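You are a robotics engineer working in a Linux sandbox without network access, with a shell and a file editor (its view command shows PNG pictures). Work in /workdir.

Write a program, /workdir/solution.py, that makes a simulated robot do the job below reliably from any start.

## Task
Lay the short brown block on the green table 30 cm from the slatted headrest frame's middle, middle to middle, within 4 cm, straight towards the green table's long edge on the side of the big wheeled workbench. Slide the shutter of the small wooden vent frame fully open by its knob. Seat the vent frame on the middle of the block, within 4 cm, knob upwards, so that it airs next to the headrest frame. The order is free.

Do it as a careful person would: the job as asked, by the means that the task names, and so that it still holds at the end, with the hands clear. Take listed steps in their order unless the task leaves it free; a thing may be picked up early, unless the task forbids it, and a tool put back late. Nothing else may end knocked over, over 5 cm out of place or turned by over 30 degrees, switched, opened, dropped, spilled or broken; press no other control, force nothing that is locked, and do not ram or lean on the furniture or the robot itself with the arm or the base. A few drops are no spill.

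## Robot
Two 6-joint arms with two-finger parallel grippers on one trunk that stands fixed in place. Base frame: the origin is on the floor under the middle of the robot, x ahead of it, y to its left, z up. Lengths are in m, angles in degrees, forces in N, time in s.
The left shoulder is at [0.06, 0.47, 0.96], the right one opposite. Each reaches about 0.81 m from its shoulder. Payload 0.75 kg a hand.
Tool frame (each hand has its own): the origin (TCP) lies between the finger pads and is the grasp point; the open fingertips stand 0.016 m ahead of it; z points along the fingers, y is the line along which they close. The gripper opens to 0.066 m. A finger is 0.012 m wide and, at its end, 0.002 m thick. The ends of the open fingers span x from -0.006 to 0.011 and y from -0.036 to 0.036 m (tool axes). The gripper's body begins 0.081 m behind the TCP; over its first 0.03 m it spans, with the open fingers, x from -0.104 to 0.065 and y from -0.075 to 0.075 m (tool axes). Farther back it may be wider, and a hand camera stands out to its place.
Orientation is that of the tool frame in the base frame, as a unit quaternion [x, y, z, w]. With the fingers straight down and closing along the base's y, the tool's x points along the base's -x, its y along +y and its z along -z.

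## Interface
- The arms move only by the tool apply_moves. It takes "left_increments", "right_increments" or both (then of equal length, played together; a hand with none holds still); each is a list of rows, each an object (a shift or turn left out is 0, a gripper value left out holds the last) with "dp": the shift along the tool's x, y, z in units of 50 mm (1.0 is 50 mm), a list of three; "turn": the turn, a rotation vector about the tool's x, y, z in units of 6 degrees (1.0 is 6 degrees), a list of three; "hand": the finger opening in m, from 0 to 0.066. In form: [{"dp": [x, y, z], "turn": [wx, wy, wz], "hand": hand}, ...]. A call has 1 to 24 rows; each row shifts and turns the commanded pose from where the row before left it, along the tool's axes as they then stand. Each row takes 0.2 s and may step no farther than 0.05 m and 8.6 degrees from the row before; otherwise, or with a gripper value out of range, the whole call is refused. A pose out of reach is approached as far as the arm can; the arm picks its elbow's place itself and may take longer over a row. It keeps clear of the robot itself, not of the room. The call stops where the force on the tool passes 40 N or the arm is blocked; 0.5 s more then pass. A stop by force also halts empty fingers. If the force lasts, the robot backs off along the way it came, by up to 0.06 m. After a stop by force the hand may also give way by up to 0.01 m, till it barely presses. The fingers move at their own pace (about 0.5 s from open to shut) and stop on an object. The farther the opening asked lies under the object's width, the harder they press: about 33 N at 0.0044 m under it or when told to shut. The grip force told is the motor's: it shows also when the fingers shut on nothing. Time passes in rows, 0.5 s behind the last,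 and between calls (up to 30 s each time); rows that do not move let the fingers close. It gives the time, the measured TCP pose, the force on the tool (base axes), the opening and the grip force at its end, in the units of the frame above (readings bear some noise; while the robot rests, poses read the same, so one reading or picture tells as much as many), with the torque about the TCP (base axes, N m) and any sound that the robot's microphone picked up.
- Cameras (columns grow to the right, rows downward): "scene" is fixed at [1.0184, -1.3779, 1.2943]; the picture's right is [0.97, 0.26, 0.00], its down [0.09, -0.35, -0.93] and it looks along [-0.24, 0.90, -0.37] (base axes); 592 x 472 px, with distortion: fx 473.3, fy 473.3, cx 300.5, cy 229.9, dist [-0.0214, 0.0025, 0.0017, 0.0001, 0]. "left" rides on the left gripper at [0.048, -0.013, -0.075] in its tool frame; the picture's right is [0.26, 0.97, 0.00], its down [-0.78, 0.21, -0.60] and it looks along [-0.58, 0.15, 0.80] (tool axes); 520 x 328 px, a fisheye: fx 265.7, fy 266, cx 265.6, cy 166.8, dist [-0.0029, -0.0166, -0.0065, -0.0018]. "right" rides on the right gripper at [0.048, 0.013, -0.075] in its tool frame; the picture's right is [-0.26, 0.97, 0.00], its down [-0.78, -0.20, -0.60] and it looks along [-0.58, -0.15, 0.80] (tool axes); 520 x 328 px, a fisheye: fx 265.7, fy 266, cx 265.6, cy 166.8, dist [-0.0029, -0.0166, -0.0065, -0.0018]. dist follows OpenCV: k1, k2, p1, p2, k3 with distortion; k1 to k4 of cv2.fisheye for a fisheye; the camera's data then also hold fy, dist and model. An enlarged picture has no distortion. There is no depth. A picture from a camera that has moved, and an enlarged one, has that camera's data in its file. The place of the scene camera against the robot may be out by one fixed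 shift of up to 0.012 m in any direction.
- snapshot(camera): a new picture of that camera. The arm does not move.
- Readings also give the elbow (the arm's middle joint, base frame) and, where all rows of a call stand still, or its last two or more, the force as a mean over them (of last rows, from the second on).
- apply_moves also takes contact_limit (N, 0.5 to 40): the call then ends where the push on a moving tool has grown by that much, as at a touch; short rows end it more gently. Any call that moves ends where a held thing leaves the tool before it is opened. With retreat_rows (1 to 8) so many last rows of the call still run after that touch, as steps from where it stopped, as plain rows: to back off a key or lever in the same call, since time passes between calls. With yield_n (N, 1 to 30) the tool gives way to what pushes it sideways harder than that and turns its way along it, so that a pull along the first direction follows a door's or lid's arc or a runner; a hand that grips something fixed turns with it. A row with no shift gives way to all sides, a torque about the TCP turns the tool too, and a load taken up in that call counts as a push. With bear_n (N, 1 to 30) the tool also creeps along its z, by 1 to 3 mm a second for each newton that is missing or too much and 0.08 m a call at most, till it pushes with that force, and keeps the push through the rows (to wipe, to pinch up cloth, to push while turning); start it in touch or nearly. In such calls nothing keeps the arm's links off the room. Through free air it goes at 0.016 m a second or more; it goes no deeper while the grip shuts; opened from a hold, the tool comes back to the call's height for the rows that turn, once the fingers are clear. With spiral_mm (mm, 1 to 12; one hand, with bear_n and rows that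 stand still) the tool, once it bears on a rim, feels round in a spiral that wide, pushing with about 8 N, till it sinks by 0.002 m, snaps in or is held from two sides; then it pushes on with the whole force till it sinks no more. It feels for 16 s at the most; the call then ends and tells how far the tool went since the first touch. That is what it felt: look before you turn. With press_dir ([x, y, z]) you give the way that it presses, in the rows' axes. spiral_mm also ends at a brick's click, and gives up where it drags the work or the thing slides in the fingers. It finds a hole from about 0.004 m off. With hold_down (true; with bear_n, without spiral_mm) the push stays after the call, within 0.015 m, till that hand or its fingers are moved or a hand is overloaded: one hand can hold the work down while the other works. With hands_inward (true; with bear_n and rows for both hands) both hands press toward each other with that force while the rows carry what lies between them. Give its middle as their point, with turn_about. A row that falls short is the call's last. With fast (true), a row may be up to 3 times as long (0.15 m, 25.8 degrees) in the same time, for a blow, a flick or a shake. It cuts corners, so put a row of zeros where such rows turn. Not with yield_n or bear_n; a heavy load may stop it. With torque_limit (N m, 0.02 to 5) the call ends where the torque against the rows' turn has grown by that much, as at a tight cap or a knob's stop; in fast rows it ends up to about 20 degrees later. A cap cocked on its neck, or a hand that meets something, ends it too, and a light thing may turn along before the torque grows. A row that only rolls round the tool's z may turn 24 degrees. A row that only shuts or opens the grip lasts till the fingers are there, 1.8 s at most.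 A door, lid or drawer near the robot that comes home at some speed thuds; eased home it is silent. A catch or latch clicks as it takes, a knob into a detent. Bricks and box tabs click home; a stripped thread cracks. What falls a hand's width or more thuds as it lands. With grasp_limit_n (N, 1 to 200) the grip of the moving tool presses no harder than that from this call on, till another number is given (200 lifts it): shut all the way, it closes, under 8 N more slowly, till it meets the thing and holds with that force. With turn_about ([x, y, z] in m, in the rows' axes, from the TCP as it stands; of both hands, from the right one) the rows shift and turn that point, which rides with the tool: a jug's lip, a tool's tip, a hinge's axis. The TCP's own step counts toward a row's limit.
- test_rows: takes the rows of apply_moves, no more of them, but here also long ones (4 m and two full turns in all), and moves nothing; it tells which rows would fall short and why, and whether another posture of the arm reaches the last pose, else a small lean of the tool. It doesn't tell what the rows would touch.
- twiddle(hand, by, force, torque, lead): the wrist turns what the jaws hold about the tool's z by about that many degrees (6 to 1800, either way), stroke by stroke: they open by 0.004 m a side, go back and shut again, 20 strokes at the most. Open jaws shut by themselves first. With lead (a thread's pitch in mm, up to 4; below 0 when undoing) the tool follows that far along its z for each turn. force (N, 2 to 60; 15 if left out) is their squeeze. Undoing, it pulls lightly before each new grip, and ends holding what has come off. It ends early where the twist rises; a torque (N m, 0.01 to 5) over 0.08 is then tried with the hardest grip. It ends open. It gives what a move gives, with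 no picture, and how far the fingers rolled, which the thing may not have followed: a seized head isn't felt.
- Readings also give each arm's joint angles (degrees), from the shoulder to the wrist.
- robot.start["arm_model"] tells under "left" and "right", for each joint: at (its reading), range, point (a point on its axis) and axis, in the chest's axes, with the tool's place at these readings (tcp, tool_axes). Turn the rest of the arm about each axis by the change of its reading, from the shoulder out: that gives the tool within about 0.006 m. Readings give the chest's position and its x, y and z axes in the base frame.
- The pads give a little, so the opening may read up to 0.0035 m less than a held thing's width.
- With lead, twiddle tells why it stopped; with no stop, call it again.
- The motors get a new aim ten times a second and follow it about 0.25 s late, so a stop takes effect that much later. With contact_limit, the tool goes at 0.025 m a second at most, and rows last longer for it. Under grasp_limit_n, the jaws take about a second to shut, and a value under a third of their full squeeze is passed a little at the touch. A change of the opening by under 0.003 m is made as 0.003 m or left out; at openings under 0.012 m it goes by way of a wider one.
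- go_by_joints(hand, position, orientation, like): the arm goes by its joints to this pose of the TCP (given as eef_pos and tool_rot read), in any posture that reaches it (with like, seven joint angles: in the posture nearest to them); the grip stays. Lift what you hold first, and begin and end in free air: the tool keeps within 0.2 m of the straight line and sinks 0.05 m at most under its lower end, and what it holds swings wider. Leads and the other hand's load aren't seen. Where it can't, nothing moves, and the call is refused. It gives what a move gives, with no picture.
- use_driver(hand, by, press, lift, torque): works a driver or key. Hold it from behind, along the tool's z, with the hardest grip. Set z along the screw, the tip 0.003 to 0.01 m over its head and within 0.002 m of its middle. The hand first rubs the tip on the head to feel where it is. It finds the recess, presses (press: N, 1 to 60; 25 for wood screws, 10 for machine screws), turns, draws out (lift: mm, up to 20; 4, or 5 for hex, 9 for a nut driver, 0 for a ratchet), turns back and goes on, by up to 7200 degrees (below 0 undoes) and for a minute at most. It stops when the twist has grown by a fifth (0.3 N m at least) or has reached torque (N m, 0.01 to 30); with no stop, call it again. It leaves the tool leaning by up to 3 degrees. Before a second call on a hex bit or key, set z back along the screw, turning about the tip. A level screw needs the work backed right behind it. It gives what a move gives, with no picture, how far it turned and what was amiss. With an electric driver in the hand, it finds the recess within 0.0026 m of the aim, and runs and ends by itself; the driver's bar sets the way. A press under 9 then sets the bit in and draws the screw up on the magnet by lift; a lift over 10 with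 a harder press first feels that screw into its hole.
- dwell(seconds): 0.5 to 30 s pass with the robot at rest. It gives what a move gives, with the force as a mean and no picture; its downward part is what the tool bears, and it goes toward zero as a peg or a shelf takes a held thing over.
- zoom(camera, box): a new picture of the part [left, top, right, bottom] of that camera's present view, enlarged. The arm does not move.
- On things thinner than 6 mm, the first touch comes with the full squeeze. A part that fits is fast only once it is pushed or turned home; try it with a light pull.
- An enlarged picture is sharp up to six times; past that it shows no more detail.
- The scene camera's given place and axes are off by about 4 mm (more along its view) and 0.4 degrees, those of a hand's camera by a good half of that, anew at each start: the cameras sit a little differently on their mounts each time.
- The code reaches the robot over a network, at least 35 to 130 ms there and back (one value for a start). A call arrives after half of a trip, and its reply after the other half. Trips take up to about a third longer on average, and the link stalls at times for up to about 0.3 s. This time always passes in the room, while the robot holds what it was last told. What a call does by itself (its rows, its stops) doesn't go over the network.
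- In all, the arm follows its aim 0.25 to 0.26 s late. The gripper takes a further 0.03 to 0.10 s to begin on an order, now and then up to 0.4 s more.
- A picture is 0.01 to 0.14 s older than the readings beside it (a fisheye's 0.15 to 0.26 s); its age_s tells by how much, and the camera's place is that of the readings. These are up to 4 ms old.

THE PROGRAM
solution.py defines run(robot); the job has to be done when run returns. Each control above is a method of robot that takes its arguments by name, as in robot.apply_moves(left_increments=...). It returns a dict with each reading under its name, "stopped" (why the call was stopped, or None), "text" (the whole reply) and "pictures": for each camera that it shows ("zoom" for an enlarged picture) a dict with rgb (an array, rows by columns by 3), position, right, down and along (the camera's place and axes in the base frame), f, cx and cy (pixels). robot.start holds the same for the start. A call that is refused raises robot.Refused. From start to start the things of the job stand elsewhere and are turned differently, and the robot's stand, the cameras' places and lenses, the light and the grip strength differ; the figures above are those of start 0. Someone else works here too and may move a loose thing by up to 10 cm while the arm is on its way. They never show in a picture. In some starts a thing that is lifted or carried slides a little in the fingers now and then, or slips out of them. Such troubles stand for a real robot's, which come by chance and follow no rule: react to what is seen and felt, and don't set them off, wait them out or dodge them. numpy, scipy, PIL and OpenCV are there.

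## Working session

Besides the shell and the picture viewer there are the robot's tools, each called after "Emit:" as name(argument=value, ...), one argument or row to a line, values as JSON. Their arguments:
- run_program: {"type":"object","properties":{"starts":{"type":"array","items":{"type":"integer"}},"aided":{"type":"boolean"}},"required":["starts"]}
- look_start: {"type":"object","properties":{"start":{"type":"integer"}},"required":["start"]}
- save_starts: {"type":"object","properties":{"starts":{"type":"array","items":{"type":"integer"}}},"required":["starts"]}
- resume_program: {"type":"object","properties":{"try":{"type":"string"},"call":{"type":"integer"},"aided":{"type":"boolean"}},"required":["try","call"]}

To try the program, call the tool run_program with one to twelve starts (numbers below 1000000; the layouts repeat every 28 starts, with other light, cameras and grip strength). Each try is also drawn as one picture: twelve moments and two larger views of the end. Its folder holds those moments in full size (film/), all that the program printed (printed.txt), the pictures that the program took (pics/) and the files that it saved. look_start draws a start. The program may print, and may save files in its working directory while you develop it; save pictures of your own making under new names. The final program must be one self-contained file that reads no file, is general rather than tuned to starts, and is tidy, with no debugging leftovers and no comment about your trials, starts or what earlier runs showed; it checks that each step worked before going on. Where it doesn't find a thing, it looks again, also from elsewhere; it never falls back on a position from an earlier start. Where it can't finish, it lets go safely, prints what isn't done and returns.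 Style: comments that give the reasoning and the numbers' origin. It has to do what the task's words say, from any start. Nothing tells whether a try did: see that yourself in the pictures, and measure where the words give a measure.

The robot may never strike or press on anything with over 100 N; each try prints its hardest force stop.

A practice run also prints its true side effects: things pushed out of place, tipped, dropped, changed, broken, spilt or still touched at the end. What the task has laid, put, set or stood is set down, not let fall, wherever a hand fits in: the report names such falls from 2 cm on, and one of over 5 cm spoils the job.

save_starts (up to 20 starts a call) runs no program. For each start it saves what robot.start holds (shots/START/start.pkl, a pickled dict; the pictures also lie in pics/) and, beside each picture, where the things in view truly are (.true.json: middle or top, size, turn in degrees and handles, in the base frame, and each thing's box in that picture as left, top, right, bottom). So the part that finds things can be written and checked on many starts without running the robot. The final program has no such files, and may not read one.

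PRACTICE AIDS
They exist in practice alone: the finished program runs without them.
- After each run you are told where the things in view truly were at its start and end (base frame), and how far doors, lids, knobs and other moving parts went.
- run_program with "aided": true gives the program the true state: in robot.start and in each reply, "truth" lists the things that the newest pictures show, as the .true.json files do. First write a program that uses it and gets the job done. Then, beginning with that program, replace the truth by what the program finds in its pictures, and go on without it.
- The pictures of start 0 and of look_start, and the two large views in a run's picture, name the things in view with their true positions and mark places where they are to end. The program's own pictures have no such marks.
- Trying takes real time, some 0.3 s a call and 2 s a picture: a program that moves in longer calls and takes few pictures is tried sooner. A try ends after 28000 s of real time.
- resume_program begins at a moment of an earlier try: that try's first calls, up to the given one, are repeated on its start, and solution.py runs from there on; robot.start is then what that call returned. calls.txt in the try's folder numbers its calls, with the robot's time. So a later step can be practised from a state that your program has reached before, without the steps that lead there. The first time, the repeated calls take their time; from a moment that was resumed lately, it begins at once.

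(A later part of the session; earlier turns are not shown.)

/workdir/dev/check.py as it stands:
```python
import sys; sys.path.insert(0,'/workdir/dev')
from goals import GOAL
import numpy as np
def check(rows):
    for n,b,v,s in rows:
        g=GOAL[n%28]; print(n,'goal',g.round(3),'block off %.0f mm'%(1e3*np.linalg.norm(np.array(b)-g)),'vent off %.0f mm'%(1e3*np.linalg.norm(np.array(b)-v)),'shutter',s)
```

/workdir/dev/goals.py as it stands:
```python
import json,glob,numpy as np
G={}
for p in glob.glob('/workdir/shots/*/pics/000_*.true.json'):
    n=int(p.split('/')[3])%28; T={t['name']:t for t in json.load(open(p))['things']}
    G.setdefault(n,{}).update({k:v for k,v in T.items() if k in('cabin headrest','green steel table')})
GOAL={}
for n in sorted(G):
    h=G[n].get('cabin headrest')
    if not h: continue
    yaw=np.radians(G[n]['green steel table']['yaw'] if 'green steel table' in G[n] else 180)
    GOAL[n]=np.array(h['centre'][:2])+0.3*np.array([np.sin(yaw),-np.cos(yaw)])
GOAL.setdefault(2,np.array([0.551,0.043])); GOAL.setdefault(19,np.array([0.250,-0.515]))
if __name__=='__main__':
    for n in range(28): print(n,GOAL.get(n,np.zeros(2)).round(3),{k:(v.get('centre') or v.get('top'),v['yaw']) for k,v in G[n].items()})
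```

```bash
cd /workdir; sed -n 1030,1516p solution.py
```

```text
            if bears_out(thing, expected):
                return thing
        # Shut, the vent looks much like an open one turned round: keep to the slide known.
        slides = [expected.slide if expected else 0.0]
        self.look_round()
        anywhere = Thing(name, lying(WORK_AREA, 0.0))
        for guess in islice(rough_matches(self.whole, anywhere, 0.9, all_yaws(name), slides, others), 4):
            thing = examine(self.close_up(guess), guess, 0.08, all_yaws(name), slides, others)
            if thing.quality > GOOD:
                return thing
        return None

    def hover_over(self, place, arms):
        """Bring the camera of the handiest of the arms over a place. Returns that arm, or None."""
        options = []
        for arm, tilt, height in product(arms, range(-40, 51, 10), (0.17, 0.24)):
            rot = hand_rot(bearing(place - SHOULDER[arm.side]), tilt)
            # The camera sees best what lies a little beyond the fingers' line.
            tool = Pose(place, rot) * Pose([0.08, 0, -height / np.cos(np.radians(tilt))])
            if clearance(obstacles_of([self.chest]), tool(HAND_POINTS)).min() > 0.04:
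                options.append((arm.strain(tool) + abs(tilt) / 50 - height, arm, tool))
        cost, arm, tool = min(options, key=lambda option: option[0], default=(np.inf, None, None))
        if cost == np.inf:
            return None
        self.rest(but=arm)
        arm.swing(arm.joints_at(tool), OPEN)
        return arm

    def look_from_above(self, expected):
        """A thing by a hand's camera right above it, where the wrist's errors matter least."""
        arm = self.hover_over(expected.pose.pos, self.arms)
        if arm is None:
            return None
        view = arm.view()
        thing = examine_anyhow(view, expected, self.others(expected.name), arm.tool.pos, 2.0)
        return at_rest(thing, view.camera.pos) if thing.support > GOOD and thing.shown > 0.35 else None

    def hand_fit(self, name):
        """A thing by a hand's camera: where it was expected, else all over the work area."""
        expected = self.things.get(name)
        thing = expected and self.look_from_above(expected)
        places = [expected.pose.pos] if expected else []
        places += [self.boards([x, y, 0]) for x in (-0.27, -0.12, -0.42) for y in (-0.3, 0.3, 0, -0.55, 0.55)]
        for place in places:
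            arm = None if thing else self.hover_over(place, self.arms)
            if arm:
                guess = examine(arm.view(), Thing(name, lying(place, 0.0)), 0.24, all_yaws(name),
                                [expected.slide if expected else 0.0], self.others(name), arm.tool.pos, 3.0)
                if guess.support > GOOD and guess.shown > 0.25:
                    thing = self.look_from_above(guess.at(lying(guess.pose.pos, guess.pose.yaw)))
        return thing

    def rest(self, but=None):
        for arm in self.arms:
            if arm is not but:
                arm.go_to_rest()

    def first_look(self):
        """Find what the scene camera shows. All of it lies on the table, which tells
        how far that camera's height is out."""
        for name in NAMES:
            thing = self.scene_fit(name)
            if thing:
                self.things[name] = thing
        error = np.median([thing.pose.pos[2] - TABLE_Z for thing in self.things.values()] or [0.0])
        self.height_error += error
        self.look_round()
        self.things = {name: at_rest(thing.at(thing.pose.shifted(-error * UP)), self.whole.camera.pos)
                       for name, thing in self.things.items()}

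    def align_arms(self):
        """Let each hand look at the thing nearest to it, so that plans count with its errors."""
        for arm in self.arms:
            for thing in sorted(self.things.values(), key=lambda t: apart(t.pose.pos, SHOULDER[arm.side])):
                if self.hover_over(thing.pose.pos, [arm]) and self.meet(arm, thing, 0.045, 3.0):
                    break

    def seek_boards(self):
        """Find the boards by the scene camera, else by a hand's from all round the things."""
        middle = np.mean([thing.pose.pos for thing in self.things.values()] or [WORK_AREA], 0)
        self.boards = find_boards(self.whole, middle, self.others("boards"))
        for reach, yaw in product((0.25, 0.4), range(0, 360, 45)):
            arm = None if self.boards else self.hover_over(middle + reach * heading(yaw), self.arms)
            if arm:
                self.boards = find_boards(arm.view(), middle, self.others("boards"))
        return self.boards is not None

    def survey(self):
        """Find all things anew, with the arms out of the way. Returns the names of those not found."""
        missing = []
        for name in NAMES:
            self.rest()
            if name == "block" and self.block_is_covered():
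                self.was_moved(name, 0.15)
                continue
            thing = self.scene_fit(name)
            thing = at_rest(thing, self.whole.camera.pos) if thing else self.hand_fit(name)
            if thing:
                self.things[name] = thing
            else:
                missing.append(name)
        return missing

    def block_is_covered(self):
        """The vent hides a block that it lies on, but by its height shows that it is there."""
        vent, block = self.things.get("vent"), self.things.get("block")
        return (vent and block and vent.pose.pos[2] > TABLE_Z
                and apart(vent.pose.pos, block.pose.pos) < 0.15)

    def was_moved(self, name, shown):
        """Whether the scene camera shows that share of a thing, and elsewhere than it was."""
        expected = self.things[name]
        seen = examine_near(self.close_up(expected), expected, 0.12, self.others(name))
        seen = at_rest(seen, self.whole.camera.pos)
        if seen.support < 0.85 or seen.shown < shown or apart(seen.pose.pos, expected.pose.pos) < 0.015:
            return False
        self.things[name] = seen
        return True

    def meet(self, arm, thing, limit, lean):
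        """Look at a thing with the hand's camera and set the arm's frame by it.
        False if it isn't within `limit` of where it should be: then it was moved."""
        seen = examine_near(arm.view(), thing, 0.05, self.others(thing.name), arm.tool.pos, lean)
        tool = thing.pose * seen.pose.inverse() * arm.tool
        twist = np.linalg.norm(arm.read.error_to(tool)[3:])
        # The readings are out by up to 8 degrees, so twice that is a false fit.
        if not convincing(seen) or np.linalg.norm(tool.pos - arm.tool.pos) > limit or twist > 15:
            return False
        thing.slide = seen.slide
        if thing.pose.tilt > LEVEL:     # the arm's frame is surer than a lean that was seen from afar
            thing.pose = seen.pose
            return True
        arm.learn(tool)
        for other in self.arms:     # the scene camera's error is common to both arms
            if not other.bias.any():
                other.offset = tool.pos - arm.read.pos
        return True


# ----------------------------------------------------------------- the job

LAY, SLIDE, SEAT = "lay the block", "open the shutter", "seat the vent"
SPACING = 0.30      # from the headrest's middle to the block's
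NEAR = 0.022        # of the 4 cm allowed, the rest is kept for errors of measurement
GRIPPED = {"block": (0.054, 0.0625), "vent": (0.016, 0.026)}    # the openings read on them
OPENING = {"block": OPEN, "vent": 0.05}     # at 5 cm the fingers stay between the vent's rails
DEAD_END = 14       # the cost of a stop with no way on: more than any two moves that do get there


def trouble(what):
    print(f"Trouble: {what}.")
    return False


def opening_way(thing):
    """Whatever pushes on the knob of an open shutter has to push it this way, or it would close."""
    return thing.pose.rot[:, 0] * (thing.slide > TRAVEL / 2)


class Job:
    def __init__(self, robot):
        self.arms = [Arm(robot, "left"), Arm(robot, "right")]
        self.sight = Sight(robot, self.arms)
        self.table = self.area = None
        self.undone, self.misses = [LAY, SLIDE, SEAT], 0

    def thing(self, name):
        return self.sight.things[name]

    def note_table(self):
        """The workbench stands on the left as one looks along the table from the work
        area to the boards. The boards lie within 3 degrees of the table's axis; a
        headrest that lies like them is square to the table and gives it more exactly."""
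        boards = self.sight.boards
        skew = wrap(self.thing("headrest").pose.yaw - boards.yaw, 90)
        self.table = lying(boards.pos, boards.yaw + (skew if abs(skew) < 4 else 0))
        # Between things that lie on the table there is table, to put things down on.
        corners = self.table.inverse()(np.vstack([thing.corners() for thing in self.sight.things.values()]))
        self.area = corners.min(0)[:2], corners.max(0)[:2]

    @property
    def goal(self):
        return self.thing("headrest").pose.pos + SPACING * self.table.rot[:, 1]

    def review(self):
        """Note the steps of the task that don't hold, by the last survey."""
        block, vent = self.thing("block"), self.thing("vent")
        seated = vent.pose.pos[2] == BLOCK_TOP and apart(vent.pose.pos, block.pose.pos) < NEAR + 0.006
        # Two looks differ by some millimetres; that alone is no reason to take a laid block up again.
        laid = apart(block.pose.pos, self.goal) < NEAR + 0.004 * (LAY not in self.undone)
        done = {LAY: laid, SLIDE: vent.slide > TRAVEL - 0.0035, SEAT: seated}
        self.undone = [step for step, holds in done.items() if not holds]

    # -- choosing the next move

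    def planner(self, thing, kind=Carrying, ignoring="block"):
        """The vent is lifted over the block; all else is in a thing's way."""
        others = [other for other in self.sight.others(thing.name) if kind.drags and other.name == "block"
                  or other.name != ignoring]
        return kind(self.arms, thing, obstacles_of(others + [Thing("boards", self.sight.boards)]))

    def stops(self, thing, turnings, keep_free):
        """Poses all over the work area in which a thing can be left for the while."""
        low, high = self.area
        places = self.table([(x, y, 0) for x in np.arange(low[0], high[0], 0.03)
                             for y in np.arange(low[1], high[1], 0.03)])
        spots = stacked([lying(place, thing.pose.yaw + turning) for place in places
                         for turning in turnings if apart(place, thing.pose.pos) > 0.04])
        soles = spots[:, None](sole_points(thing.name))
        within = self.table.inverse()(soles)[..., :2]
        fits = ((within > low - 0.01) & (within < high + 0.01)).all((1, 2))
        if thing.name == "vent":
            blocks = [self.thing("block")] + [Thing("block", pose) for pose in keep_free]
            fits &= clearance(obstacles_of(blocks), soles).min(-1) > 0.035
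        return spots[fits]

    def seating_cost(self, yaw):
        """How awkward it is to bring the open vent to the goal at this yaw."""
        vent = Thing("vent", lying(self.goal, yaw, BLOCK_TOP), TRAVEL)
        holding = self.planner(vent).best(stacked([vent.pose]), np.zeros(1))[0] / 2
        return min(holding + (wrap(yaw - self.thing("vent").pose.yaw) / 100) ** 2, 3)

    def goals(self, name):
        """The poses in which a thing may end, and their costs."""
        block, found = self.thing("block").pose, []
        if name == "block":
            # It should lie so that the vent goes along it.
            for yaw in block.yaw + np.arange(0, 180, 15):
                seating = min(self.seating_cost(yaw), self.seating_cost(yaw + 180))
                found += [(lying(self.goal, yaw + flip), seating) for flip in (0, 180)]
        else:
            # Open, the vent's weight lies 25 mm toward the knob. Along the block that is
            # well borne; the more it lies across, the more it is set back for that.
            middle = self.goal if LAY in self.undone else block.pos
            for turning in range(0, 360, 15):
                across, yaw = abs(heading(turning)[1]), block.yaw + turning
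                found.append((lying(middle - 0.016 * across * heading(yaw), yaw, BLOCK_TOP), 2.5 * across ** 2))
        # For the sake of reach or room, either may be put 12 mm aside.
        found += [(pose.shifted(0.012 * heading(way)), cost + 1.2) for pose, cost in found for way in range(0, 360, 60)]
        poses, costs = zip(*found)
        return stacked(poses), np.array(costs) - min(costs)

    def plan_stop(self, thing, goals, ignoring="block", keep_free=()):
        """The best way to a stop from which the thing can go on to its goals, and its cost.
        A stop with no such way on is a last resort, to try again from there."""
        options = [(np.inf, None)]
        for kind, turnings in ((Carrying, range(0, 360, 30)), (Dragging, [0])):
            stops = self.stops(thing, turnings, keep_free)
            # A vent that lies on the block would drag that along.
            if not len(stops.pos) or (kind.drags and thing.pose.pos[2] > TABLE_Z):
                continue
            onward = np.minimum(self.planner(thing).onward(stops, *goals) + 1.5, DEAD_END)
            for _ in range(4):
                cost, plan = self.planner(thing, kind, ignoring).best(stops, onward)
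                if plan is None:
                    break
                # That estimate knows nothing of obstacles, so the way on is planned in full.
                stop = plan.route[-1]
                off = np.linalg.norm(stops.pos - stop.pos, axis=-1) + np.abs(wrap(stops.yaw - stop.yaw))
                full = min(self.planner(thing.at(stop), Carrying, ignoring).best(*goals)[0] + 1.5, DEAD_END)
                options.append((cost - onward[off.argmin()] + full, plan))
                if full < DEAD_END or onward[off.argmin()] == DEAD_END:
                    break
                onward[off < 0.05] = DEAD_END
        return min(options, key=lambda option: option[0])

    def plan_move(self, thing, ignoring="block"):
        """Straight to the goal, or by way of a stop where that is much easier or the only way."""
        goals = self.goals(thing.name)
        options = [self.planner(thing, Carrying, ignoring).best(*goals)]
        if options[0][0] > 3:
            options.append(self.plan_stop(thing, goals, ignoring))
        if options[0][0] > 3 and thing.name == "block":
            # Dragging is inexact, so it takes the block all the way only where little else does.
            straight = stacked([lying(self.goal, thing.pose.yaw)])
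            options.append(self.planner(thing, Dragging, ignoring).best(straight, np.array([10.0])))
        return min(options, key=lambda option: option[0])

    def step(self):
        """Do the next thing that is needed. False if there is no way to."""
        block, vent, undone = self.thing("block"), self.thing("vent"), self.undone
        if LAY in undone:
            cost, plan = (np.inf, None) if self.sight.block_is_covered() else self.plan_move(block)
            if cost > DEAD_END and self.clear_vent_away(cost):
                return True
            if plan or SLIDE not in undone:
                return self.shift(block, plan)
        if undone == [SEAT]:
            return self.shift(vent, self.plan_move(vent)[1])
        # Pressing on its knob would tip a vent that lies across the block or askew.
        lengthwise = SEAT not in undone and abs(wrap(vent.pose.yaw - block.pose.yaw, 180)) < 25
        plan = self.planner(vent).sliding() if vent.pose.pos[2] == TABLE_Z or lengthwise else None
        if plan:
            return self.open_shutter(vent, plan)
        return self.shift(vent, self.plan_stop(vent, self.goals("vent"))[1])

    def clear_vent_away(self, cost):
        """Move the vent aside if laying the block then costs less, by more than that move is worth."""
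        vent = self.thing("vent")
        free_cost, plan = self.plan_move(self.thing("block"), ignoring="vent")
        if free_cost + DEAD_END / 3 >= cost:
            return False
        keep_free = along(plan.route, 0.05, 30) + [lying(self.goal, plan.route[-1].yaw)]
        return self.shift(vent, self.plan_stop(vent, self.goals("vent"), keep_free=keep_free)[1])

    # -- moves

    def approach(self, thing, plan):
        """Bring the open hand down to its grip, looking again as it comes nearer."""
        arm = plan.arm

        def above(height):
            return raised(plan.tool(thing.pose), height)

        self.sight.rest(but=arm)
        arm.swing(arm.joints_at(above(0.11)), OPEN)
        # Scene camera and arm disagree by up to 2 cm; a miss again and again may be more of that.
        met = self.sight.meet(arm, thing, 0.025 + 0.01 * self.misses, 3.0)
        self.misses = 0 if met else self.misses + 1
        if not met:
            return trouble(f"the {thing.name} is not where it was seen")
        if arm.strain(plan.tool(stacked(plan.route)), 0.1).max() == np.inf:
            return trouble(f"the {thing.name} lies farther off than it seemed")
        # The block leaves the fingers 3 mm on each side.
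        spare = 0.0012 if thing.name == "block" and not plan.drags else 0.004
        for height in (0.06, 0.038, 0.029) + (CLEAR,) * 4:
            if not arm.settle(above(height), spare + (height - CLEAR) / 4 + 0.001):
                return trouble(f"the hand can't get over the {thing.name}")
            if not self.sight.meet(arm, thing, 0.018, 1.0):
                return trouble(f"the {thing.name} is not where it was seen")
            error = (above(height).inverse() * arm.tool).pos
            if height < 0.03 and abs(error[1]) < spare and np.linalg.norm(error) < 0.004:
                break
        if plan.drags or OPENING[thing.name] < OPEN:
            arm.fingers(0.0 if plan.drags else OPENING[thing.name])
        for _ in range(2):
            arm.move(above(0.0), step=0.007)
            short = arm.tool.pos[2] - above(0.0).pos[2]
            if not 0.002 < short < 0.012:
                break
        return short < 0.012 or trouble(f"the fingers landed on the {thing.name}")

    def holds(self, arm, thing):
        low, high = GRIPPED[thing.name]
        return low < arm.gap < high

    def take(self, thing, plan):
        """Grip the thing or, to drag it, stand on it. False where that failed."""
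        taken = self.approach(thing, plan)
        if taken and not plan.drags:
            plan.arm.fingers(0.0)
            taken = self.holds(plan.arm, thing) or trouble(f"the fingers didn't get the {thing.name}")
        if not taken:
            plan.arm.failures.append(plan.arm.joints_at(plan.tool(thing.pose)))
        return taken

    def withdraw(self, arm, thing):
        """Take any push off the tool, open the fingers and go straight up."""
        held = self.holds(arm, thing)
        arm.move(arm.tool.shifted(0.004 * held * opening_way(thing)), step=0.01, pressing=True)
        if held:
            arm.fingers(OPENING[thing.name])
        tool = arm.tool
        arm.move(tool.shifted(0.035 * UP), step=0.009)
        arm.move(raised(tool, 0.1))

    def shift(self, thing, plan):
        if plan is None:
            return False
        print(f"{'Dragging' if plan.drags else 'Carrying'} the {thing.name} with the {plan.arm.side} hand.")
        if self.take(thing, plan):
            (self.drag if plan.drags else self.carry)(thing, plan)
        self.withdraw(plan.arm, thing)
        return True

    def drag(self, thing, plan):
        # Some 8 N are enough for the tips to take it along.
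        depth = plan.arm.bear_down(plan.tool(thing.pose), 0.012, 0.007, 8)
        tools = [plan.tool(pose).shifted(-depth * UP) for pose in along(plan.route, 0.02, 10)]
        plan.arm.move(*tools, step=0.01, pressing=True)
        thing.pose = plan.route[-1]

    def held_pose(self, arm, thing, held):
        """The thing in the tool's frame, seen anew: it may have sagged or slid."""
        seen = fit(arm.view(), thing.at(arm.tool * held), arm.tool.pos, 4.0, 0.005, self.sight.others(thing.name))
        return arm.tool.inverse() * seen.pose if seen.support > GOOD and seen.shown > 0.12 else held

    def flight(self, thing, route):
        """The route in steps of 2 cm, just above the table and, near the block, above that."""
        poses = stacked([lying(pose.pos, pose.yaw) for pose in along(route, 0.02, 7)])
        room = clearance(obstacles_of([self.thing("block")]), poses[:, None](sole_points(thing.name)))[:, 0]
        floors = np.where((room < 0.06) & (thing.name == "vent"), BLOCK_TOP, TABLE_Z)
        return [lying(pose.pos, pose.yaw, floor + LIFT) for pose, floor in zip(poses, floors)]

    def carry(self, thing, plan):
        """Lift the gripped thing a little, take it along the route and set it down."""
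        arm, end = plan.arm, plan.route[-1]
        gripped = held = arm.tool.inverse() * thing.pose
        thing.doubt = 0.012     # the arm's frame drifts by that much over a long way

        def tool_at(pose):
            """The tool pose that puts the thing there, making up for a sag of up to 6 degrees."""
            sag = np.linalg.norm(turn_vector(held.rot @ gripped.rot.T))
            rot = pose.rot @ gripped.toward(held, min(1, 6 / (sag + 1e-6))).rot.T
            corners = thing.at(Pose(rot=rot) * held).corners()
            return Pose([*(pose.pos - rot @ held.pos)[:2], pose.pos[2] - corners[:, 2].min()], rot)

        # The way goes in short stages: after each the grip is checked and the height made good.
        flight, passed, going = self.flight(thing, plan.route), [], True
        flight[0] = flight[0].shifted(0.008 * opening_way(thing))   # taking up the load, the hand sways by 4 mm
        while going and len(passed) < len(flight):
            stage = flight[len(passed):][:4 if passed else 1]
            going = arm.move(*map(tool_at, stage), step=0.012) and self.holds(arm, thing)
            if going:
                held = self.held_pose(arm, thing, held)
                going = arm.settle(tool_at(stage[-1]), 0.004, 0.012) and self.holds(arm, thing)
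            thing.pose = arm.tool * held
            if going and end.pos[2] == BLOCK_TOP and self.sight.was_moved("block", 0.4):
                going = trouble("the block was moved")
            passed += stage if going else []
        thing.pose = lying(thing.pose.pos, thing.pose.yaw)
        if not self.holds(arm, thing):
            arm.failures.append(arm.joints_at(plan.tool(plan.route[0])))
            trouble(f"the {thing.name} slipped out of the fingers")
            return
        if not going:
            # Back by 4 cm at least, to where there is bare table under it or to where it came from.
            trouble(f"the {thing.name} is taken back and set down")
            back = self.flight(thing, [thing.pose, *passed[::-1], plan.route[0]])
            free = next((k for k, pose in enumerate(back) if k > 1 and pose.pos[2] < BLOCK_TOP), None)
            end = lying(back[free].pos, back[free].yaw) if free else plan.route[0]
            arm.move(*map(tool_at, back[:free]), step=0.012)
        # From 6 mm above, down to a touch of some 5 N. Pressing, the arm gives way outward:
        # where that would close the shutter, the hand comes in on a slant.
        way, tool = opening_way(thing), tool_at(end)
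        slant = way * max(way @ unit((SHOULDER[arm.side] - end.pos) * [1, 1, 0]), 0)
        start = tool.shifted(0.006 * (UP - slant))
        arm.move(start, step=0.006)
        arm.bear_down(start, 0.036, 0.004, 5, 0.7 * slant, tool.pos[2] + 0.004)
        thing.pose = end

    def open_shutter(self, vent, plan):
        arm = plan.arm
        print(f"Opening the shutter with the {arm.side} hand.")
        if self.take(vent, plan):
            # The frame would slide sooner than its shutter, unless pressed on the table
            # with about 14 N. At the stop it does come along, which shows that it is reached.
            start, axis = arm.tool, vent.pose.rot[:, 0]
            pressed = start.shifted(-arm.bear_down(start, 0.015, 0.013, 12) * UP)
            wanted = TRAVEL - vent.slide + 0.005
            for beyond in (0.0, 0.007, 0.014, 0.021):
                going = arm.move(pressed.shifted((wanted + beyond) * axis), step=0.008, pressing=True)
                gone = (arm.tool.pos - start.pos) @ axis
                if gone > wanted or not going or not self.holds(arm, vent):
                    break
            slide = min(vent.slide + gone, TRAVEL)
            vent.pose, vent.slide = vent.pose.shifted((vent.slide + gone - slide) * axis), slide
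        self.withdraw(arm, vent)
        return True

    def do(self):
        """Look, do what is next needed, and look again."""
        sight = self.sight
        sight.rest()
        sight.first_look()
        sight.align_arms()
        if not sight.seek_boards():
            return trouble("the table's boards don't show, so its direction is unknown")
        for moves_left in range(18, -1, -1):    # three to five moves do it; the others are for mishaps
            missing = sight.survey() and sight.survey()
            if missing:
                return trouble(f"the {missing[0]} can't be found")
            if self.table is None:
                self.note_table()
            self.review()
            if not self.undone or not moves_left:
                break
            if not self.step():
                return trouble("no way of going on is within reach")
        return not self.undone


def run(robot):
    job = Job(robot)
    job.do()            # each of its moves ends with the thing set down and let go
    job.sight.rest()
    print("Not done: " + ", ".join(job.undone) + "." if job.undone else "The job is done.")
```

View /workdir/runs/043_start372/film.png

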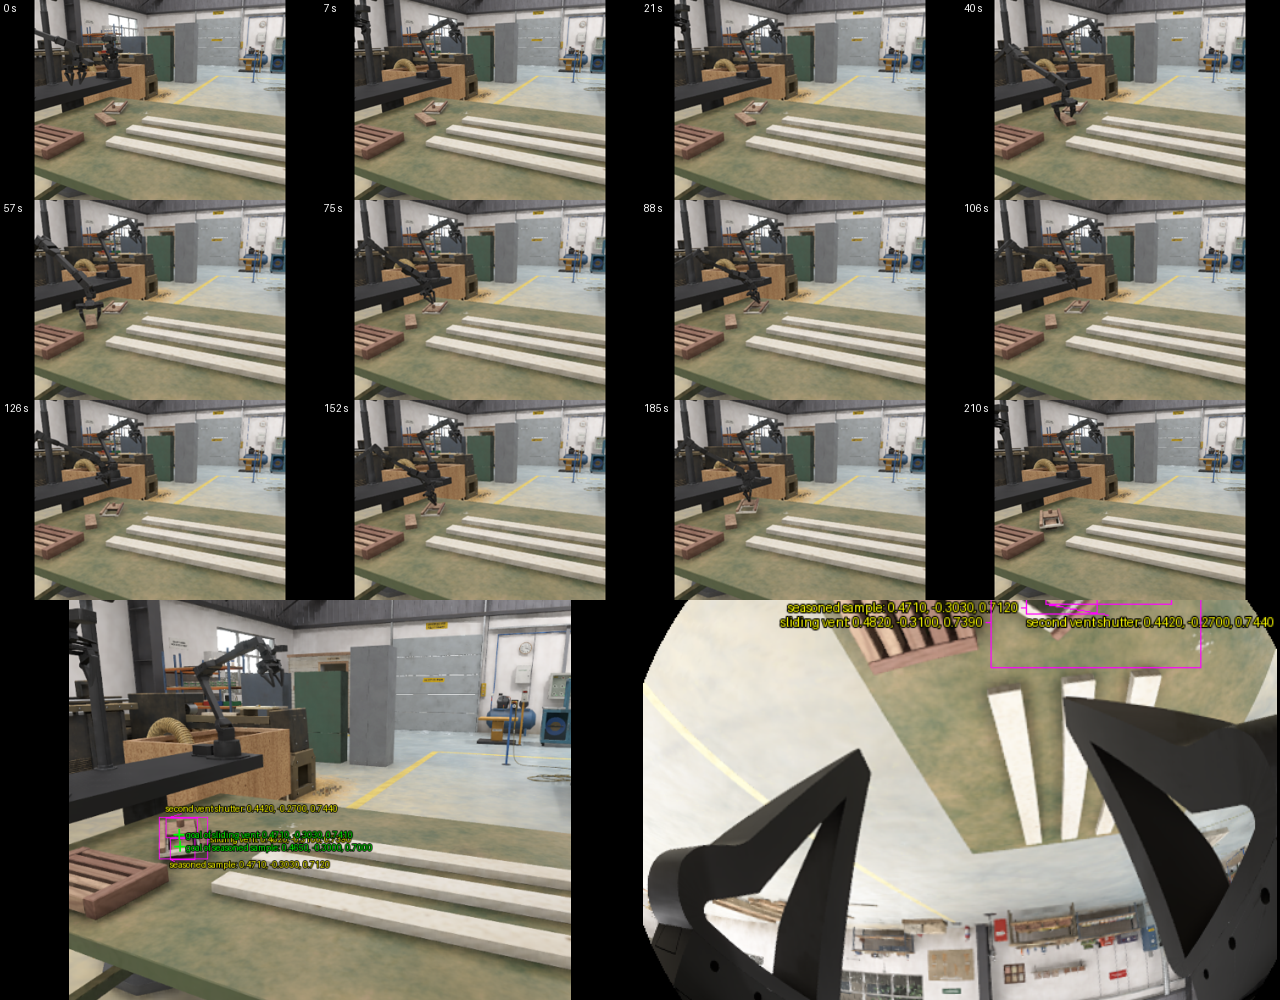

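Emit:
run_program(
  starts=[380,381,382,383,384,385,386,387],
)

```text
start 380: the program ran to its end; ended at 169 s after 137 calls; force stops 0; side effects: none; picture: runs/044_start380/film.png
truly, at the start (base frame, m): seasoned sample middle [0.624, -0.174, 0.712], turned 141.0 degrees; green steel table top [0.874, -0.225, 0.7], turned 180.0 degrees; second vent shutter middle [0.46, 0.044, 0.719], slid to 0.0 (shut 0.0, open 0.115); sliding vent middle [0.41, 0.073, 0.714], turned 150.0 degrees; cabin headrest middle [0.521, -0.51, 0.722], turned 180.0 degrees
truly, at the end (base frame, m): seasoned sample middle [0.52, -0.21, 0.712], turned 160.0 degrees; green steel table top [0.874, -0.225, 0.7], turned 180.0 degrees; second vent shutter middle [0.471, -0.192, 0.744], slid to 0.115 (shut 0.0, open 0.115); sliding vent middle [0.525, -0.211, 0.739], turned 160.0 degrees
truly, parts that move: second vent shutter slides from 0 (shut) to 115 (open) mm: 0 at the start, 0 to 115 on the way, 115 at the end
Dragging the block with the right hand.
Trouble: the block is not where it was seen.
Carrying the block with the right hand.
Opening the shutter with the left hand.
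Carrying the vent with the right hand.
The job is done.

start 381: the program ran to its end; ended at 145 s after 115 calls; force stops 0; side effects: none; picture: runs/044_start381/film.png
truly, at the start (base frame, m): seasoned sample middle [0.528, -0.085, 0.712], turned 33.0 degrees; green steel table top [0.874, -0.175, 0.7], turned 180.0 degrees; second vent shutter middle [0.443, 0.163, 0.719], slid to 0.0 (shut 0.0, open 0.115); sliding vent middle [0.392, 0.191, 0.714], turned 151.0 degrees; cabin headrest middle [0.397, -0.349, 0.722], turned 180.0 degrees
truly, at the end (base frame, m): seasoned sample middle [0.395, -0.054, 0.712], turned 4.0 degrees; green steel table top [0.874, -0.175, 0.7], turned 180.0 degrees; second vent shutter middle [0.348, -0.065, 0.744], slid to 0.115 (shut 0.0, open 0.115); sliding vent middle [0.405, -0.06, 0.739], turned -176.0 degrees
truly, parts that move: second vent shutter slides from 0 (shut) to 115 (open) mm: 0 at the start, 0 to 115 on the way, 115 at the end
Carrying the block with the right hand.
Opening the shutter with the left hand.
Carrying the vent with the left hand.
The job is done.

start 382: the program ran to its end; ended at 169 s after 140 calls; force stops 0; side effects: none; picture: runs/044_start382/film.png
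truly, at the start (base frame, m): seasoned sample middle [0.588, -0.035, 0.712], turned -85.0 degrees; green steel table top [0.874, -0.225, 0.7], turned 180.0 degrees; second vent shutter middle [0.458, 0.226, 0.719], slid to 0.0 (shut 0.0, open 0.115); sliding vent middle [0.4, 0.226, 0.714], turned 180.0 degrees; cabin headrest middle [0.465, -0.323, 0.722], turned 180.0 degrees
truly, at the end (base frame, m): seasoned sample middle [0.469, -0.016, 0.712], turned -159.0 degrees; green steel table top [0.874, -0.225, 0.7], turned 180.0 degrees; second vent shutter middle [0.422, -0.035, 0.744], slid to 0.115 (shut 0.0, open 0.115); sliding vent middle [0.475, -0.015, 0.739], turned -159.0 degrees
truly, parts that move: second vent shutter slides from 0 (shut) to 115 (open) mm: 0 at the start, 0 to 115 on the way, 115 at the end
Dragging the block with the right hand.
Trouble: the block is not where it was seen.
Carrying the block with the right hand.
Opening the shutter with the left hand.
Carrying the vent with the left hand.
The job is done.

start 383: the program ran to its end; ended at 215 s after 179 calls; force stops 0; side effects: none; picture: runs/044_start383/film.png
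truly, at the start (base frame, m): seasoned sample middle [0.395, -0.491, 0.712], turned 139.0 degrees; second vent shutter middle [0.42, -0.137, 0.719], slid to 0.0 (shut 0.0, open 0.115); sliding vent middle [0.367, -0.162, 0.714], turned -155.0 degrees
truly, at the end (base frame, m): seasoned sample middle [0.248, -0.528, 0.712], turned 154.0 degrees; green steel table top [0.495, -0.742, 0.7], turned 135.0 degrees; second vent shutter middle [0.213, -0.497, 0.744], slid to 0.115 (shut 0.0, open 0.115); sliding vent middle [0.256, -0.534, 0.739], turned 140.0 degrees
truly, parts that move: second vent shutter slides from 0 (shut) to 115 (open) mm: 0 at the start, 0 to 115 on the way, 115 at the end
Carrying the block with the right hand.
Opening the shutter with the right hand.
Carrying the vent with the right hand.
Trouble: the vent slipped out of the fingers.
Opening the shutter with the right hand.
Carrying the vent with the right hand.
The job is done.

start 384: the program ran to its end; ended at 201 s after 154 calls; force stops 0; side effects: none; picture: runs/044_start384/film.png
truly, at the start (base frame, m): seasoned sample middle [0.587, 0.147, 0.712], turned -93.0 degrees; green steel table top [0.874, -0.225, 0.7], turned 180.0 degrees; second vent shutter middle [0.458, 0.238, 0.719], slid to 0.0 (shut 0.0, open 0.115); sliding vent middle [0.4, 0.238, 0.714], turned 180.0 degrees; cabin headrest middle [0.555, -0.277, 0.722], turned 180.0 degrees
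truly, at the end (base frame, m): seasoned sample middle [0.558, 0.021, 0.712], turned -26.0 degrees; green steel table top [0.874, -0.225, 0.7], turned 180.0 degrees; second vent shutter middle [0.531, 0.052, 0.744], slid to 0.114 (shut 0.0, open 0.115); sliding vent middle [0.573, 0.014, 0.739], turned 138.0 degrees
truly, parts that move: second vent shutter slides from 0 (shut) to 115 (open) mm: 0 at the start, 0 to 115 on the way, 114 at the end
Dragging the block with the left hand.
Trouble: the block is not where it was seen.
Dragging the block with the left hand.
Carrying the block with the left hand.
Opening the shutter with the left hand.
Carrying the vent with the left hand.
The job is done.

start 385: the program ran to its end; ended at 166 s after 136 calls; force stops 0; side effects: none; picture: runs/044_start385/film.png
truly, at the start (base frame, m): seasoned sample middle [0.61, -0.066, 0.712], turned 128.0 degrees; green steel table top [0.924, -0.225, 0.7], turned -180.0 degrees; second vent shutter middle [0.508, 0.223, 0.719], slid to 0.0 (shut 0.0, open 0.115); sliding vent middle [0.45, 0.223, 0.714], turned -180.0 degrees; cabin headrest middle [0.514, -0.277, 0.722], turned -180.0 degrees
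truly, at the end (base frame, m): seasoned sample middle [0.521, 0.02, 0.712], turned 147.0 degrees; green steel table top [0.924, -0.225, 0.7], turned -180.0 degrees; second vent shutter middle [0.478, 0.033, 0.744], slid to 0.115 (shut 0.0, open 0.115); sliding vent middle [0.533, 0.016, 0.739], turned 163.0 degrees
truly, parts that move: second vent shutter slides from 0 (shut) to 115 (open) mm: 0 at the start, 0 to 115 on the way, 115 at the end
Dragging the block with the right hand.
Carrying the block with the left hand.
Opening the shutter with the left hand.
Carrying the vent with the left hand.
The job is done.

start 386: the program ran to its end; ended at 167 s after 138 calls; force stops 0; side effects: none; picture: runs/044_start386/film.png
truly, at the start (base frame, m): seasoned sample middle [0.615, -0.222, 0.712], turned 131.0 degrees; green steel table top [0.874, -0.225, 0.7], turned 180.0 degrees; second vent shutter middle [0.465, 0.045, 0.719], slid to 0.0 (shut 0.0, open 0.115); sliding vent middle [0.411, 0.023, 0.714], turned -158.0 degrees; cabin headrest middle [0.488, -0.596, 0.722], turned 180.0 degrees
truly, at the end (base frame, m): seasoned sample middle [0.494, -0.291, 0.712], turned 163.0 degrees; green steel table top [0.874, -0.225, 0.7], turned 180.0 degrees; second vent shutter middle [0.444, -0.273, 0.744], slid to 0.114 (shut 0.0, open 0.115); sliding vent middle [0.498, -0.289, 0.739], turned 164.0 degrees
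truly, parts that move: second vent shutter slides from 0 (shut) to 115 (open) mm: 0 at the start, 0 to 115 on the way, 114 at the end
Dragging the block with the right hand.
Carrying the block with the right hand.
Opening the shutter with the left hand.
Carrying the vent with the right hand.
The job is done.

start 387: the program ran to its end; ended at 230 s after 182 calls; force stops 0; side effects: none; picture: runs/044_start387/film.png
truly, at the start (base frame, m): seasoned sample middle [0.528, -0.039, 0.712], turned 52.0 degrees; green steel table top [0.924, -0.225, 0.7], turned -180.0 degrees; second vent shutter middle [0.567, 0.177, 0.719], slid to 0.0 (shut 0.0, open 0.115); sliding vent middle [0.509, 0.179, 0.714], turned 178.0 degrees; cabin headrest middle [0.552, -0.426, 0.722], turned -180.0 degrees
truly, at the end (base frame, m): seasoned sample middle [0.552, -0.127, 0.712], turned 7.0 degrees; green steel table top [0.924, -0.225, 0.7], turned -180.0 degrees; second vent shutter middle [0.497, -0.134, 0.744], slid to 0.115 (shut 0.0, open 0.115); sliding vent middle [0.554, -0.128, 0.739], turned -173.0 degrees
truly, parts that move: second vent shutter slides from 0 (shut) to 115 (open) mm: 0 at the start, 0 to 115 on the way, 115 at the end
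Carrying the block with the right hand.
Opening the shutter with the left hand.
Trouble: the vent is not where it was seen.
Opening the shutter with the left hand.
Carrying the vent with the left hand.
Carrying the vent with the right hand.
Trouble: the vent slipped out of the fingers.
Carrying the vent with the right hand.
The job is done.
```

Emit:
run_program(
  starts=[388,389,390,391,392,393,394,395],
)

```text
start 388: the program ran to its end; ended at 147 s after 119 calls; force stops 0; side effects: none; picture: runs/045_start388/film.png
truly, at the start (base frame, m): seasoned sample middle [0.516, -0.067, 0.712], turned 169.0 degrees; green steel table top [0.874, -0.225, 0.7], turned 180.0 degrees; second vent shutter middle [0.436, 0.144, 0.719], slid to 0.0 (shut 0.0, open 0.115); sliding vent middle [0.386, 0.115, 0.714], turned -150.0 degrees; cabin headrest middle [0.512, -0.448, 0.722], turned 180.0 degrees
truly, at the end (base frame, m): seasoned sample middle [0.517, -0.142, 0.712], turned -176.0 degrees; green steel table top [0.874, -0.225, 0.7], turned 180.0 degrees; second vent shutter middle [0.469, -0.142, 0.744], slid to 0.1131 (shut 0.0, open 0.115); sliding vent middle [0.524, -0.138, 0.739], turned -176.0 degrees
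truly, parts that move: second vent shutter slides from 0 (shut) to 115 (open) mm: 0 at the start, 0 to 115 on the way, 113.1 at the end
Carrying the block with the right hand.
Opening the shutter with the left hand.
Carrying the vent with the right hand.
The job is done.

start 389: the program ran to its end; ended at 160 s after 124 calls; force stops 0; side effects: none; picture: runs/045_start389/film.png
truly, at the start (base frame, m): seasoned sample middle [0.549, -0.266, 0.712], turned -24.0 degrees; green steel table top [0.874, -0.225, 0.7], turned -180.0 degrees; second vent shutter middle [0.477, 0.017, 0.719], slid to 0.0 (shut 0.0, open 0.115); sliding vent middle [0.43, -0.016, 0.714], turned -145.0 degrees; cabin headrest middle [0.443, -0.555, 0.722], turned -180.0 degrees
truly, at the end (base frame, m): seasoned sample middle [0.434, -0.252, 0.712], turned 5.0 degrees; green steel table top [0.874, -0.225, 0.7], turned -180.0 degrees; second vent shutter middle [0.378, -0.258, 0.744], slid to 0.115 (shut 0.0, open 0.115); sliding vent middle [0.435, -0.252, 0.739], turned -175.0 degrees
truly, parts that move: second vent shutter slides from 0 (shut) to 115 (open) mm: 0 at the start, 0 to 115 on the way, 115 at the end
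Carrying the block with the right hand.
Opening the shutter with the left hand.
Carrying the vent with the right hand.
The job is done.

start 390: the program ran to its end; ended at 173 s after 137 calls; force stops 0; side effects: none; picture: runs/045_start390/film.png
truly, at the start (base frame, m): seasoned sample middle [0.572, -0.288, 0.712], turned 4.0 degrees; green steel table top [0.874, -0.225, 0.7], turned 180.0 degrees; second vent shutter middle [0.421, 0.017, 0.719], slid to 0.0 (shut 0.0, open 0.115); sliding vent middle [0.397, 0.07, 0.714], turned 115.0 degrees; cabin headrest middle [0.463, -0.517, 0.722], turned 180.0 degrees
truly, at the end (base frame, m): seasoned sample middle [0.462, -0.222, 0.712], turned -26.0 degrees; green steel table top [0.874, -0.225, 0.7], turned 180.0 degrees; second vent shutter middle [0.414, -0.195, 0.744], slid to 0.1141 (shut 0.0, open 0.115); sliding vent middle [0.464, -0.221, 0.739], turned 153.0 degrees
truly, parts that move: second vent shutter slides from 0 (shut) to 115 (open) mm: 0 at the start, 0 to 115 on the way, 114.1 at the end
Carrying the block with the right hand.
Trouble: the block is not where it was seen.
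Carrying the block with the right hand.
Opening the shutter with the left hand.
Carrying the vent with the right hand.
The job is done.

start 391: the program ran to its end; ended at 159 s after 124 calls; force stops 0; side effects: none; picture: runs/045_start391/film.png
truly, at the start (base frame, m): seasoned sample middle [0.614, -0.253, 0.712], turned 86.0 degrees; green steel table top [0.874, -0.225, 0.7], turned 180.0 degrees; second vent shutter middle [0.42, -0.087, 0.719], slid to 0.0 (shut 0.0, open 0.115); sliding vent middle [0.379, -0.046, 0.714], turned 135.0 degrees; cabin headrest middle [0.492, -0.593, 0.722], turned 180.0 degrees
truly, at the end (base frame, m): seasoned sample middle [0.496, -0.296, 0.712], turned 101.0 degrees; green steel table top [0.874, -0.225, 0.7], turned 180.0 degrees; second vent shutter middle [0.497, -0.242, 0.744], slid to 0.1137 (shut 0.0, open 0.115); sliding vent middle [0.508, -0.297, 0.739], turned 101.0 degrees
truly, parts that move: second vent shutter slides from 0 (shut) to 115 (open) mm: 0 at the start, 0 to 115 on the way, 113.7 at the end
Carrying the block with the right hand.
Opening the shutter with the right hand.
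Carrying the vent with the right hand.
The job is done.

start 392: the program ran to its end; ended at 283 s after 219 calls; force stops 1, the hardest at 40 N; side effects: none; picture: runs/045_start392/film.png
truly, at the start (base frame, m): seasoned sample middle [0.603, -0.086, 0.712], turned -101.0 degrees; green steel table top [0.874, -0.225, 0.7], turned 180.0 degrees; second vent shutter middle [0.443, 0.12, 0.719], slid to 0.0 (shut 0.0, open 0.115); sliding vent middle [0.387, 0.137, 0.714], turned 164.0 degrees; cabin headrest middle [0.393, -0.456, 0.722], turned 180.0 degrees
truly, at the end (base frame, m): seasoned sample middle [0.394, -0.151, 0.712], turned -56.0 degrees; green steel table top [0.874, -0.225, 0.7], turned 180.0 degrees; second vent shutter middle [0.354, -0.115, 0.744], slid to 0.1149 (shut 0.0, open 0.115); sliding vent middle [0.397, -0.152, 0.739], turned 139.0 degrees; cabin headrest middle [0.393, -0.456, 0.722], turned 180.0 degrees
truly, parts that move: second vent shutter slides from 0 (shut) to 115 (open) mm: 0 at the start, 0 to 115 on the way, 114.9 at the end
Carrying the block with the right hand.
Opening the shutter with the left hand.
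Carrying the vent with the right hand.
Trouble: the vent is taken back and set down.
Carrying the vent with the right hand.
Trouble: the hand can't get over the vent.
Carrying the vent with the left hand.
Opening the shutter with the left hand.
Carrying the vent with the right hand.
The job is done.

start 393: the program ran to its end; ended at 188 s after 154 calls; force stops 0; side effects: none; picture: runs/045_start393/film.png
truly, at the start (base frame, m): seasoned sample middle [0.593, -0.101, 0.712], turned 117.0 degrees; green steel table top [0.874, -0.225, 0.7], turned 180.0 degrees; second vent shutter middle [0.467, 0.104, 0.719], slid to 0.0 (shut 0.0, open 0.115); sliding vent middle [0.41, 0.114, 0.714], turned 170.0 degrees; cabin headrest middle [0.487, -0.427, 0.722], turned 180.0 degrees
truly, at the end (base frame, m): seasoned sample middle [0.483, -0.133, 0.712], turned 147.0 degrees; green steel table top [0.874, -0.225, 0.7], turned 180.0 degrees; second vent shutter middle [0.437, -0.117, 0.744], slid to 0.115 (shut 0.0, open 0.115); sliding vent middle [0.491, -0.134, 0.739], turned 163.0 degrees
truly, parts that move: second vent shutter slides from 0 (shut) to 115 (open) mm: 0 at the start, 0 to 115 on the way, 115 at the end
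Dragging the block with the right hand.
Carrying the block with the right hand.
Trouble: the fingers landed on the block.
Carrying the block with the right hand.
Opening the shutter with the left hand.
Carrying the vent with the right hand.
The job is done.

start 394: the program ran to its end; ended at 205 s after 157 calls; force stops 0; side effects: none; picture: runs/045_start394/film.png
truly, at the start (base frame, m): seasoned sample middle [0.622, 0.141, 0.712], turned -104.0 degrees; green steel table top [0.775, 0.424, 0.7], turned -90.0 degrees; second vent shutter middle [0.316, 0.008, 0.719], slid to 0.0 (shut 0.0, open 0.115); sliding vent middle [0.316, -0.05, 0.714], turned -90.0 degrees
truly, at the end (base frame, m): seasoned sample middle [0.553, 0.038, 0.712], turned -65.0 degrees; green steel table top [0.775, 0.424, 0.7], turned -90.0 degrees; second vent shutter middle [0.579, -0.024, 0.744], slid to 0.115 (shut 0.0, open 0.115); sliding vent middle [0.555, 0.028, 0.739], turned -65.0 degrees
truly, parts that move: second vent shutter slides from 0 (shut) to 115 (open) mm: 0 at the start, 0 to 115 on the way, 115 at the end
Dragging the block with the left hand.
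Trouble: the block is not where it was seen.
Dragging the block with the left hand.
Carrying the block with the left hand.
Opening the shutter with the right hand.
Carrying the vent with the right hand.
The job is done.

start 395: the program ran to its end; ended at 168 s after 130 calls; force stops 0; side effects: none; picture: runs/045_start395/film.png
truly, at the start (base frame, m): seasoned sample middle [0.627, -0.177, 0.712], turned -45.0 degrees; green steel table top [0.874, -0.225, 0.7], turned 180.0 degrees; second vent shutter middle [0.407, 0.102, 0.719], slid to 0.0 (shut 0.0, open 0.115); sliding vent middle [0.385, 0.048, 0.714], turned -112.0 degrees; cabin headrest middle [0.488, -0.516, 0.722], turned 180.0 degrees
truly, at the end (base frame, m): seasoned sample middle [0.487, -0.21, 0.712], turned -75.0 degrees; green steel table top [0.874, -0.225, 0.7], turned 180.0 degrees; second vent shutter middle [0.51, -0.26, 0.744], slid to 0.115 (shut 0.0, open 0.115); sliding vent middle [0.494, -0.205, 0.739], turned -74.0 degrees
truly, parts that move: second vent shutter slides from 0 (shut) to 115 (open) mm: 0 at the start, 0 to 115 on the way, 115 at the end
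Dragging the block with the right hand.
Trouble: the block is not where it was seen.
Carrying the block with the right hand.
Opening the shutter with the left hand.
Carrying the vent with the right hand.
The job is done.
```

```bash
cd /workdir/dev; python3 -B -c "
from check import check,GOAL,np
GOAL[15]=np.array([0.581,-0.077])
check([(380,(0.52,-0.21),(0.525,-0.211),115),(381,(0.395,-0.054),(0.405,-0.06),115),(382,(0.469,-0.016),(0.475,-0.015),115),(383,(0.248,-0.528),(0.256,-0.534),115),(384,(0.558,0.021),(0.573,0.014),114),(385,(0.521,0.02),(0.533,0.016),115),(386,(0.494,-0.291),(0.498,-0.289),114),(387,(0.552,-0.127),(0.554,-0.128),115),(388,(0.517,-0.142),(0.524,-0.138),113.1),(389,(0.434,-0.252),(0.435,-0.252),115),(390,(0.462,-0.222),(0.464,-0.221),114.1),(391,(0.496,-0.296),(0.508,-0.297),113.7),(392,(0.394,-0.151),(0.397,-0.152),114.9),(393,(0.483,-0.133),(0.491,-0.134),115),(394,(0.553,0.038),(0.555,0.028),115),(395,(0.487,-0.21),(0.494,-0.205),115)])"; cd ..; mkdir -p dev/parts_043; cp parts/*.py dev/parts_043/; cp solution.py dev/solution_043.py; ls runs/045_start392 runs/045_start392/pics | head -120; cat runs/045_start392/calls.txt | cut -c1-200 | sed -n 85,170p
```

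```text
380 goal [ 0.521 -0.21 ] block off 1 mm vent off 5 mm shutter 115
381 goal [ 0.397 -0.049] block off 5 mm vent off 12 mm shutter 115
382 goal [ 0.465 -0.023] block off 8 mm vent off 6 mm shutter 115
383 goal [ 0.25  -0.515] block off 13 mm vent off 10 mm shutter 115
384 goal [0.555 0.023] block off 4 mm vent off 17 mm shutter 114
385 goal [0.514 0.023] block off 8 mm vent off 13 mm shutter 115
386 goal [ 0.488 -0.296] block off 8 mm vent off 4 mm shutter 114
387 goal [ 0.552 -0.126] block off 1 mm vent off 2 mm shutter 115
388 goal [ 0.512 -0.148] block off 8 mm vent off 8 mm shutter 113.1
389 goal [ 0.443 -0.255] block off 9 mm vent off 1 mm shutter 115
390 goal [ 0.463 -0.217] block off 5 mm vent off 2 mm shutter 114.1
391 goal [ 0.492 -0.293] block off 5 mm vent off 12 mm shutter 113.7
392 goal [ 0.393 -0.156] block off 5 mm vent off 3 mm shutter 114.9
393 goal [ 0.487 -0.127] block off 7 mm vent off 8 mm shutter 115
394 goal [0.551 0.043] block off 5 mm vent off 10 mm shutter 115
395 goal [ 0.488 -0.216] block off 6 mm vent off 9 mm shutter 115
runs/045_start392:
calls.txt
film
film.png
pics
printed.txt
solution.py

runs/045_start392/pics:
000_left.json
000_left.png
000_right.json
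000_right.png
000_scene.json
000_scene.png
004_scene.json
004_scene.png
005_zoom.json
005_zoom.png
006_scene.json
006_scene.png
007_zoom.json
007_zoom.png
008_scene.json
008_scene.png
009_zoom.json
009_zoom.png
010_scene.json
010_scene.png
012_left.json
012_left.png
016_right.json
016_right.png
019_zoom.json
019_zoom.png
020_zoom.json
020_zoom.png
021_zoom.json
021_zoom.png
024_right.json
024_right.png
026_right.json
026_right.png
028_right.json
028_right.png
030_right.json
030_right.png
035_right.json
035_right.png
039_right.json
039_right.png
041_right.json
041_right.png
043_right.json
043_right.png
059_zoom.json
059_zoom.png
060_zoom.json
060_zoom.png
061_zoom.json
061_zoom.png
065_left.json
065_left.png
067_left.json
067_left.png
069_left.json
069_left.png
072_left.json
072_left.png
094_zoom.json
094_zoom.png
095_zoom.json
095_zoom.png
096_zoom.json
096_zoom.png
100_right.json
100_right.png
102_right.json
102_right.png
104_right.json
104_right.png
106_right.json
106_right.png
112_right.json
112_right.png
131_zoom.json
131_zoom.png
132_zoom.json
132_zoom.png
133_zoom.json
133_zoom.png
137_right.json
137_right.png
145_zoom.json
145_zoom.png
146_zoom.json
146_zoom.png
147_zoom.json
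147_zoom.png
149_left.json
149_left.png
152_left.json
152_left.png
154_left.json
154_left.png
156_left.json
156_left.png
162_left.json
162_left.png
165_left.json
165_left.png
168_left.json
168_left.png
180_zoom.json
180_zoom.png
181_zoom.json
181_zoom.png
182_zoom.json
182_zoom.png
184_left.json
85 116.7 s snapshot
86 118.0 s apply_moves
87 118.0 s snapshot
88 119.1 s apply_moves
89 119.1 s snapshot
90 120.6 s apply_moves
91 122.3 s apply_moves
92 123.7 s apply_moves
93 124.9 s apply_moves
94 124.9 s snapshot
95 126.2 s apply_moves
96 127.1 s apply_moves
97 127.9 s apply_moves
98 129.0 s apply_moves
99 130.4 s apply_moves
100 131.4 s apply_moves
101 132.3 s apply_moves
102 133.3 s apply_moves
103 134.2 s apply_moves
104 135.2 s apply_moves
105 136.6 s apply_moves
106 138.1 s apply_moves
107 139.9 s apply_moves
108 145.2 s apply_moves
109 146.2 s apply_moves
110 146.3 s zoom
111 146.4 s zoom
112 146.5 s zoom
113 152.7 s apply_moves
114 153.9 s apply_moves
115 153.9 s snapshot
116 155.4 s apply_moves
117 157.0 s apply_moves
118 158.9 s apply_moves
119 160.5 s apply_moves
120 165.9 s apply_moves
121 166.8 s apply_moves
122 166.9 s zoom
123 167.0 s zoom
124 167.2 s zoom
125 173.5 s apply_moves
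126 173.5 s snapshot
127 175.0 s apply_moves
128 175.0 s snapshot
129 177.7 s apply_moves
130 177.7 s snapshot
131 180.1 s apply_moves
132 180.2 s snapshot
133 182.8 s apply_moves
134 184.6 s apply_moves
135 185.9 s apply_moves
136 187.1 s apply_moves
137 187.1 s snapshot
138 188.2 s apply_moves
139 191.4 s apply_moves
140 191.4 s snapshot
141 192.5 s apply_moves
142 193.8 s apply_moves
143 193.9 s snapshot
144 195.9 s apply_moves
145 196.9 s apply_moves
146 197.9 s apply_moves
147 198.8 s apply_moves
148 199.8 s apply_moves
149 201.2 s apply_moves
150 202.7 s apply_moves
151 204.3 s apply_moves
152 208.4 s apply_moves
153 208.5 s zoom
154 208.6 s zoom
155 208.8 s zoom
156 213.2 s apply_moves
157 213.3 s snapshot
158 214.8 s apply_moves
159 214.8 s snapshot
160 216.0 s apply_moves
161 216.1 s snapshot
162 218.2 s apply_moves
163 218.3 s snapshot
164 220.9 s apply_moves
165 222.5 s apply_moves
166 223.8 s apply_moves
167 224.8 s apply_moves
168 225.8 s apply_moves
169 226.7 s apply_moves
170 227.7 s apply_moves
```

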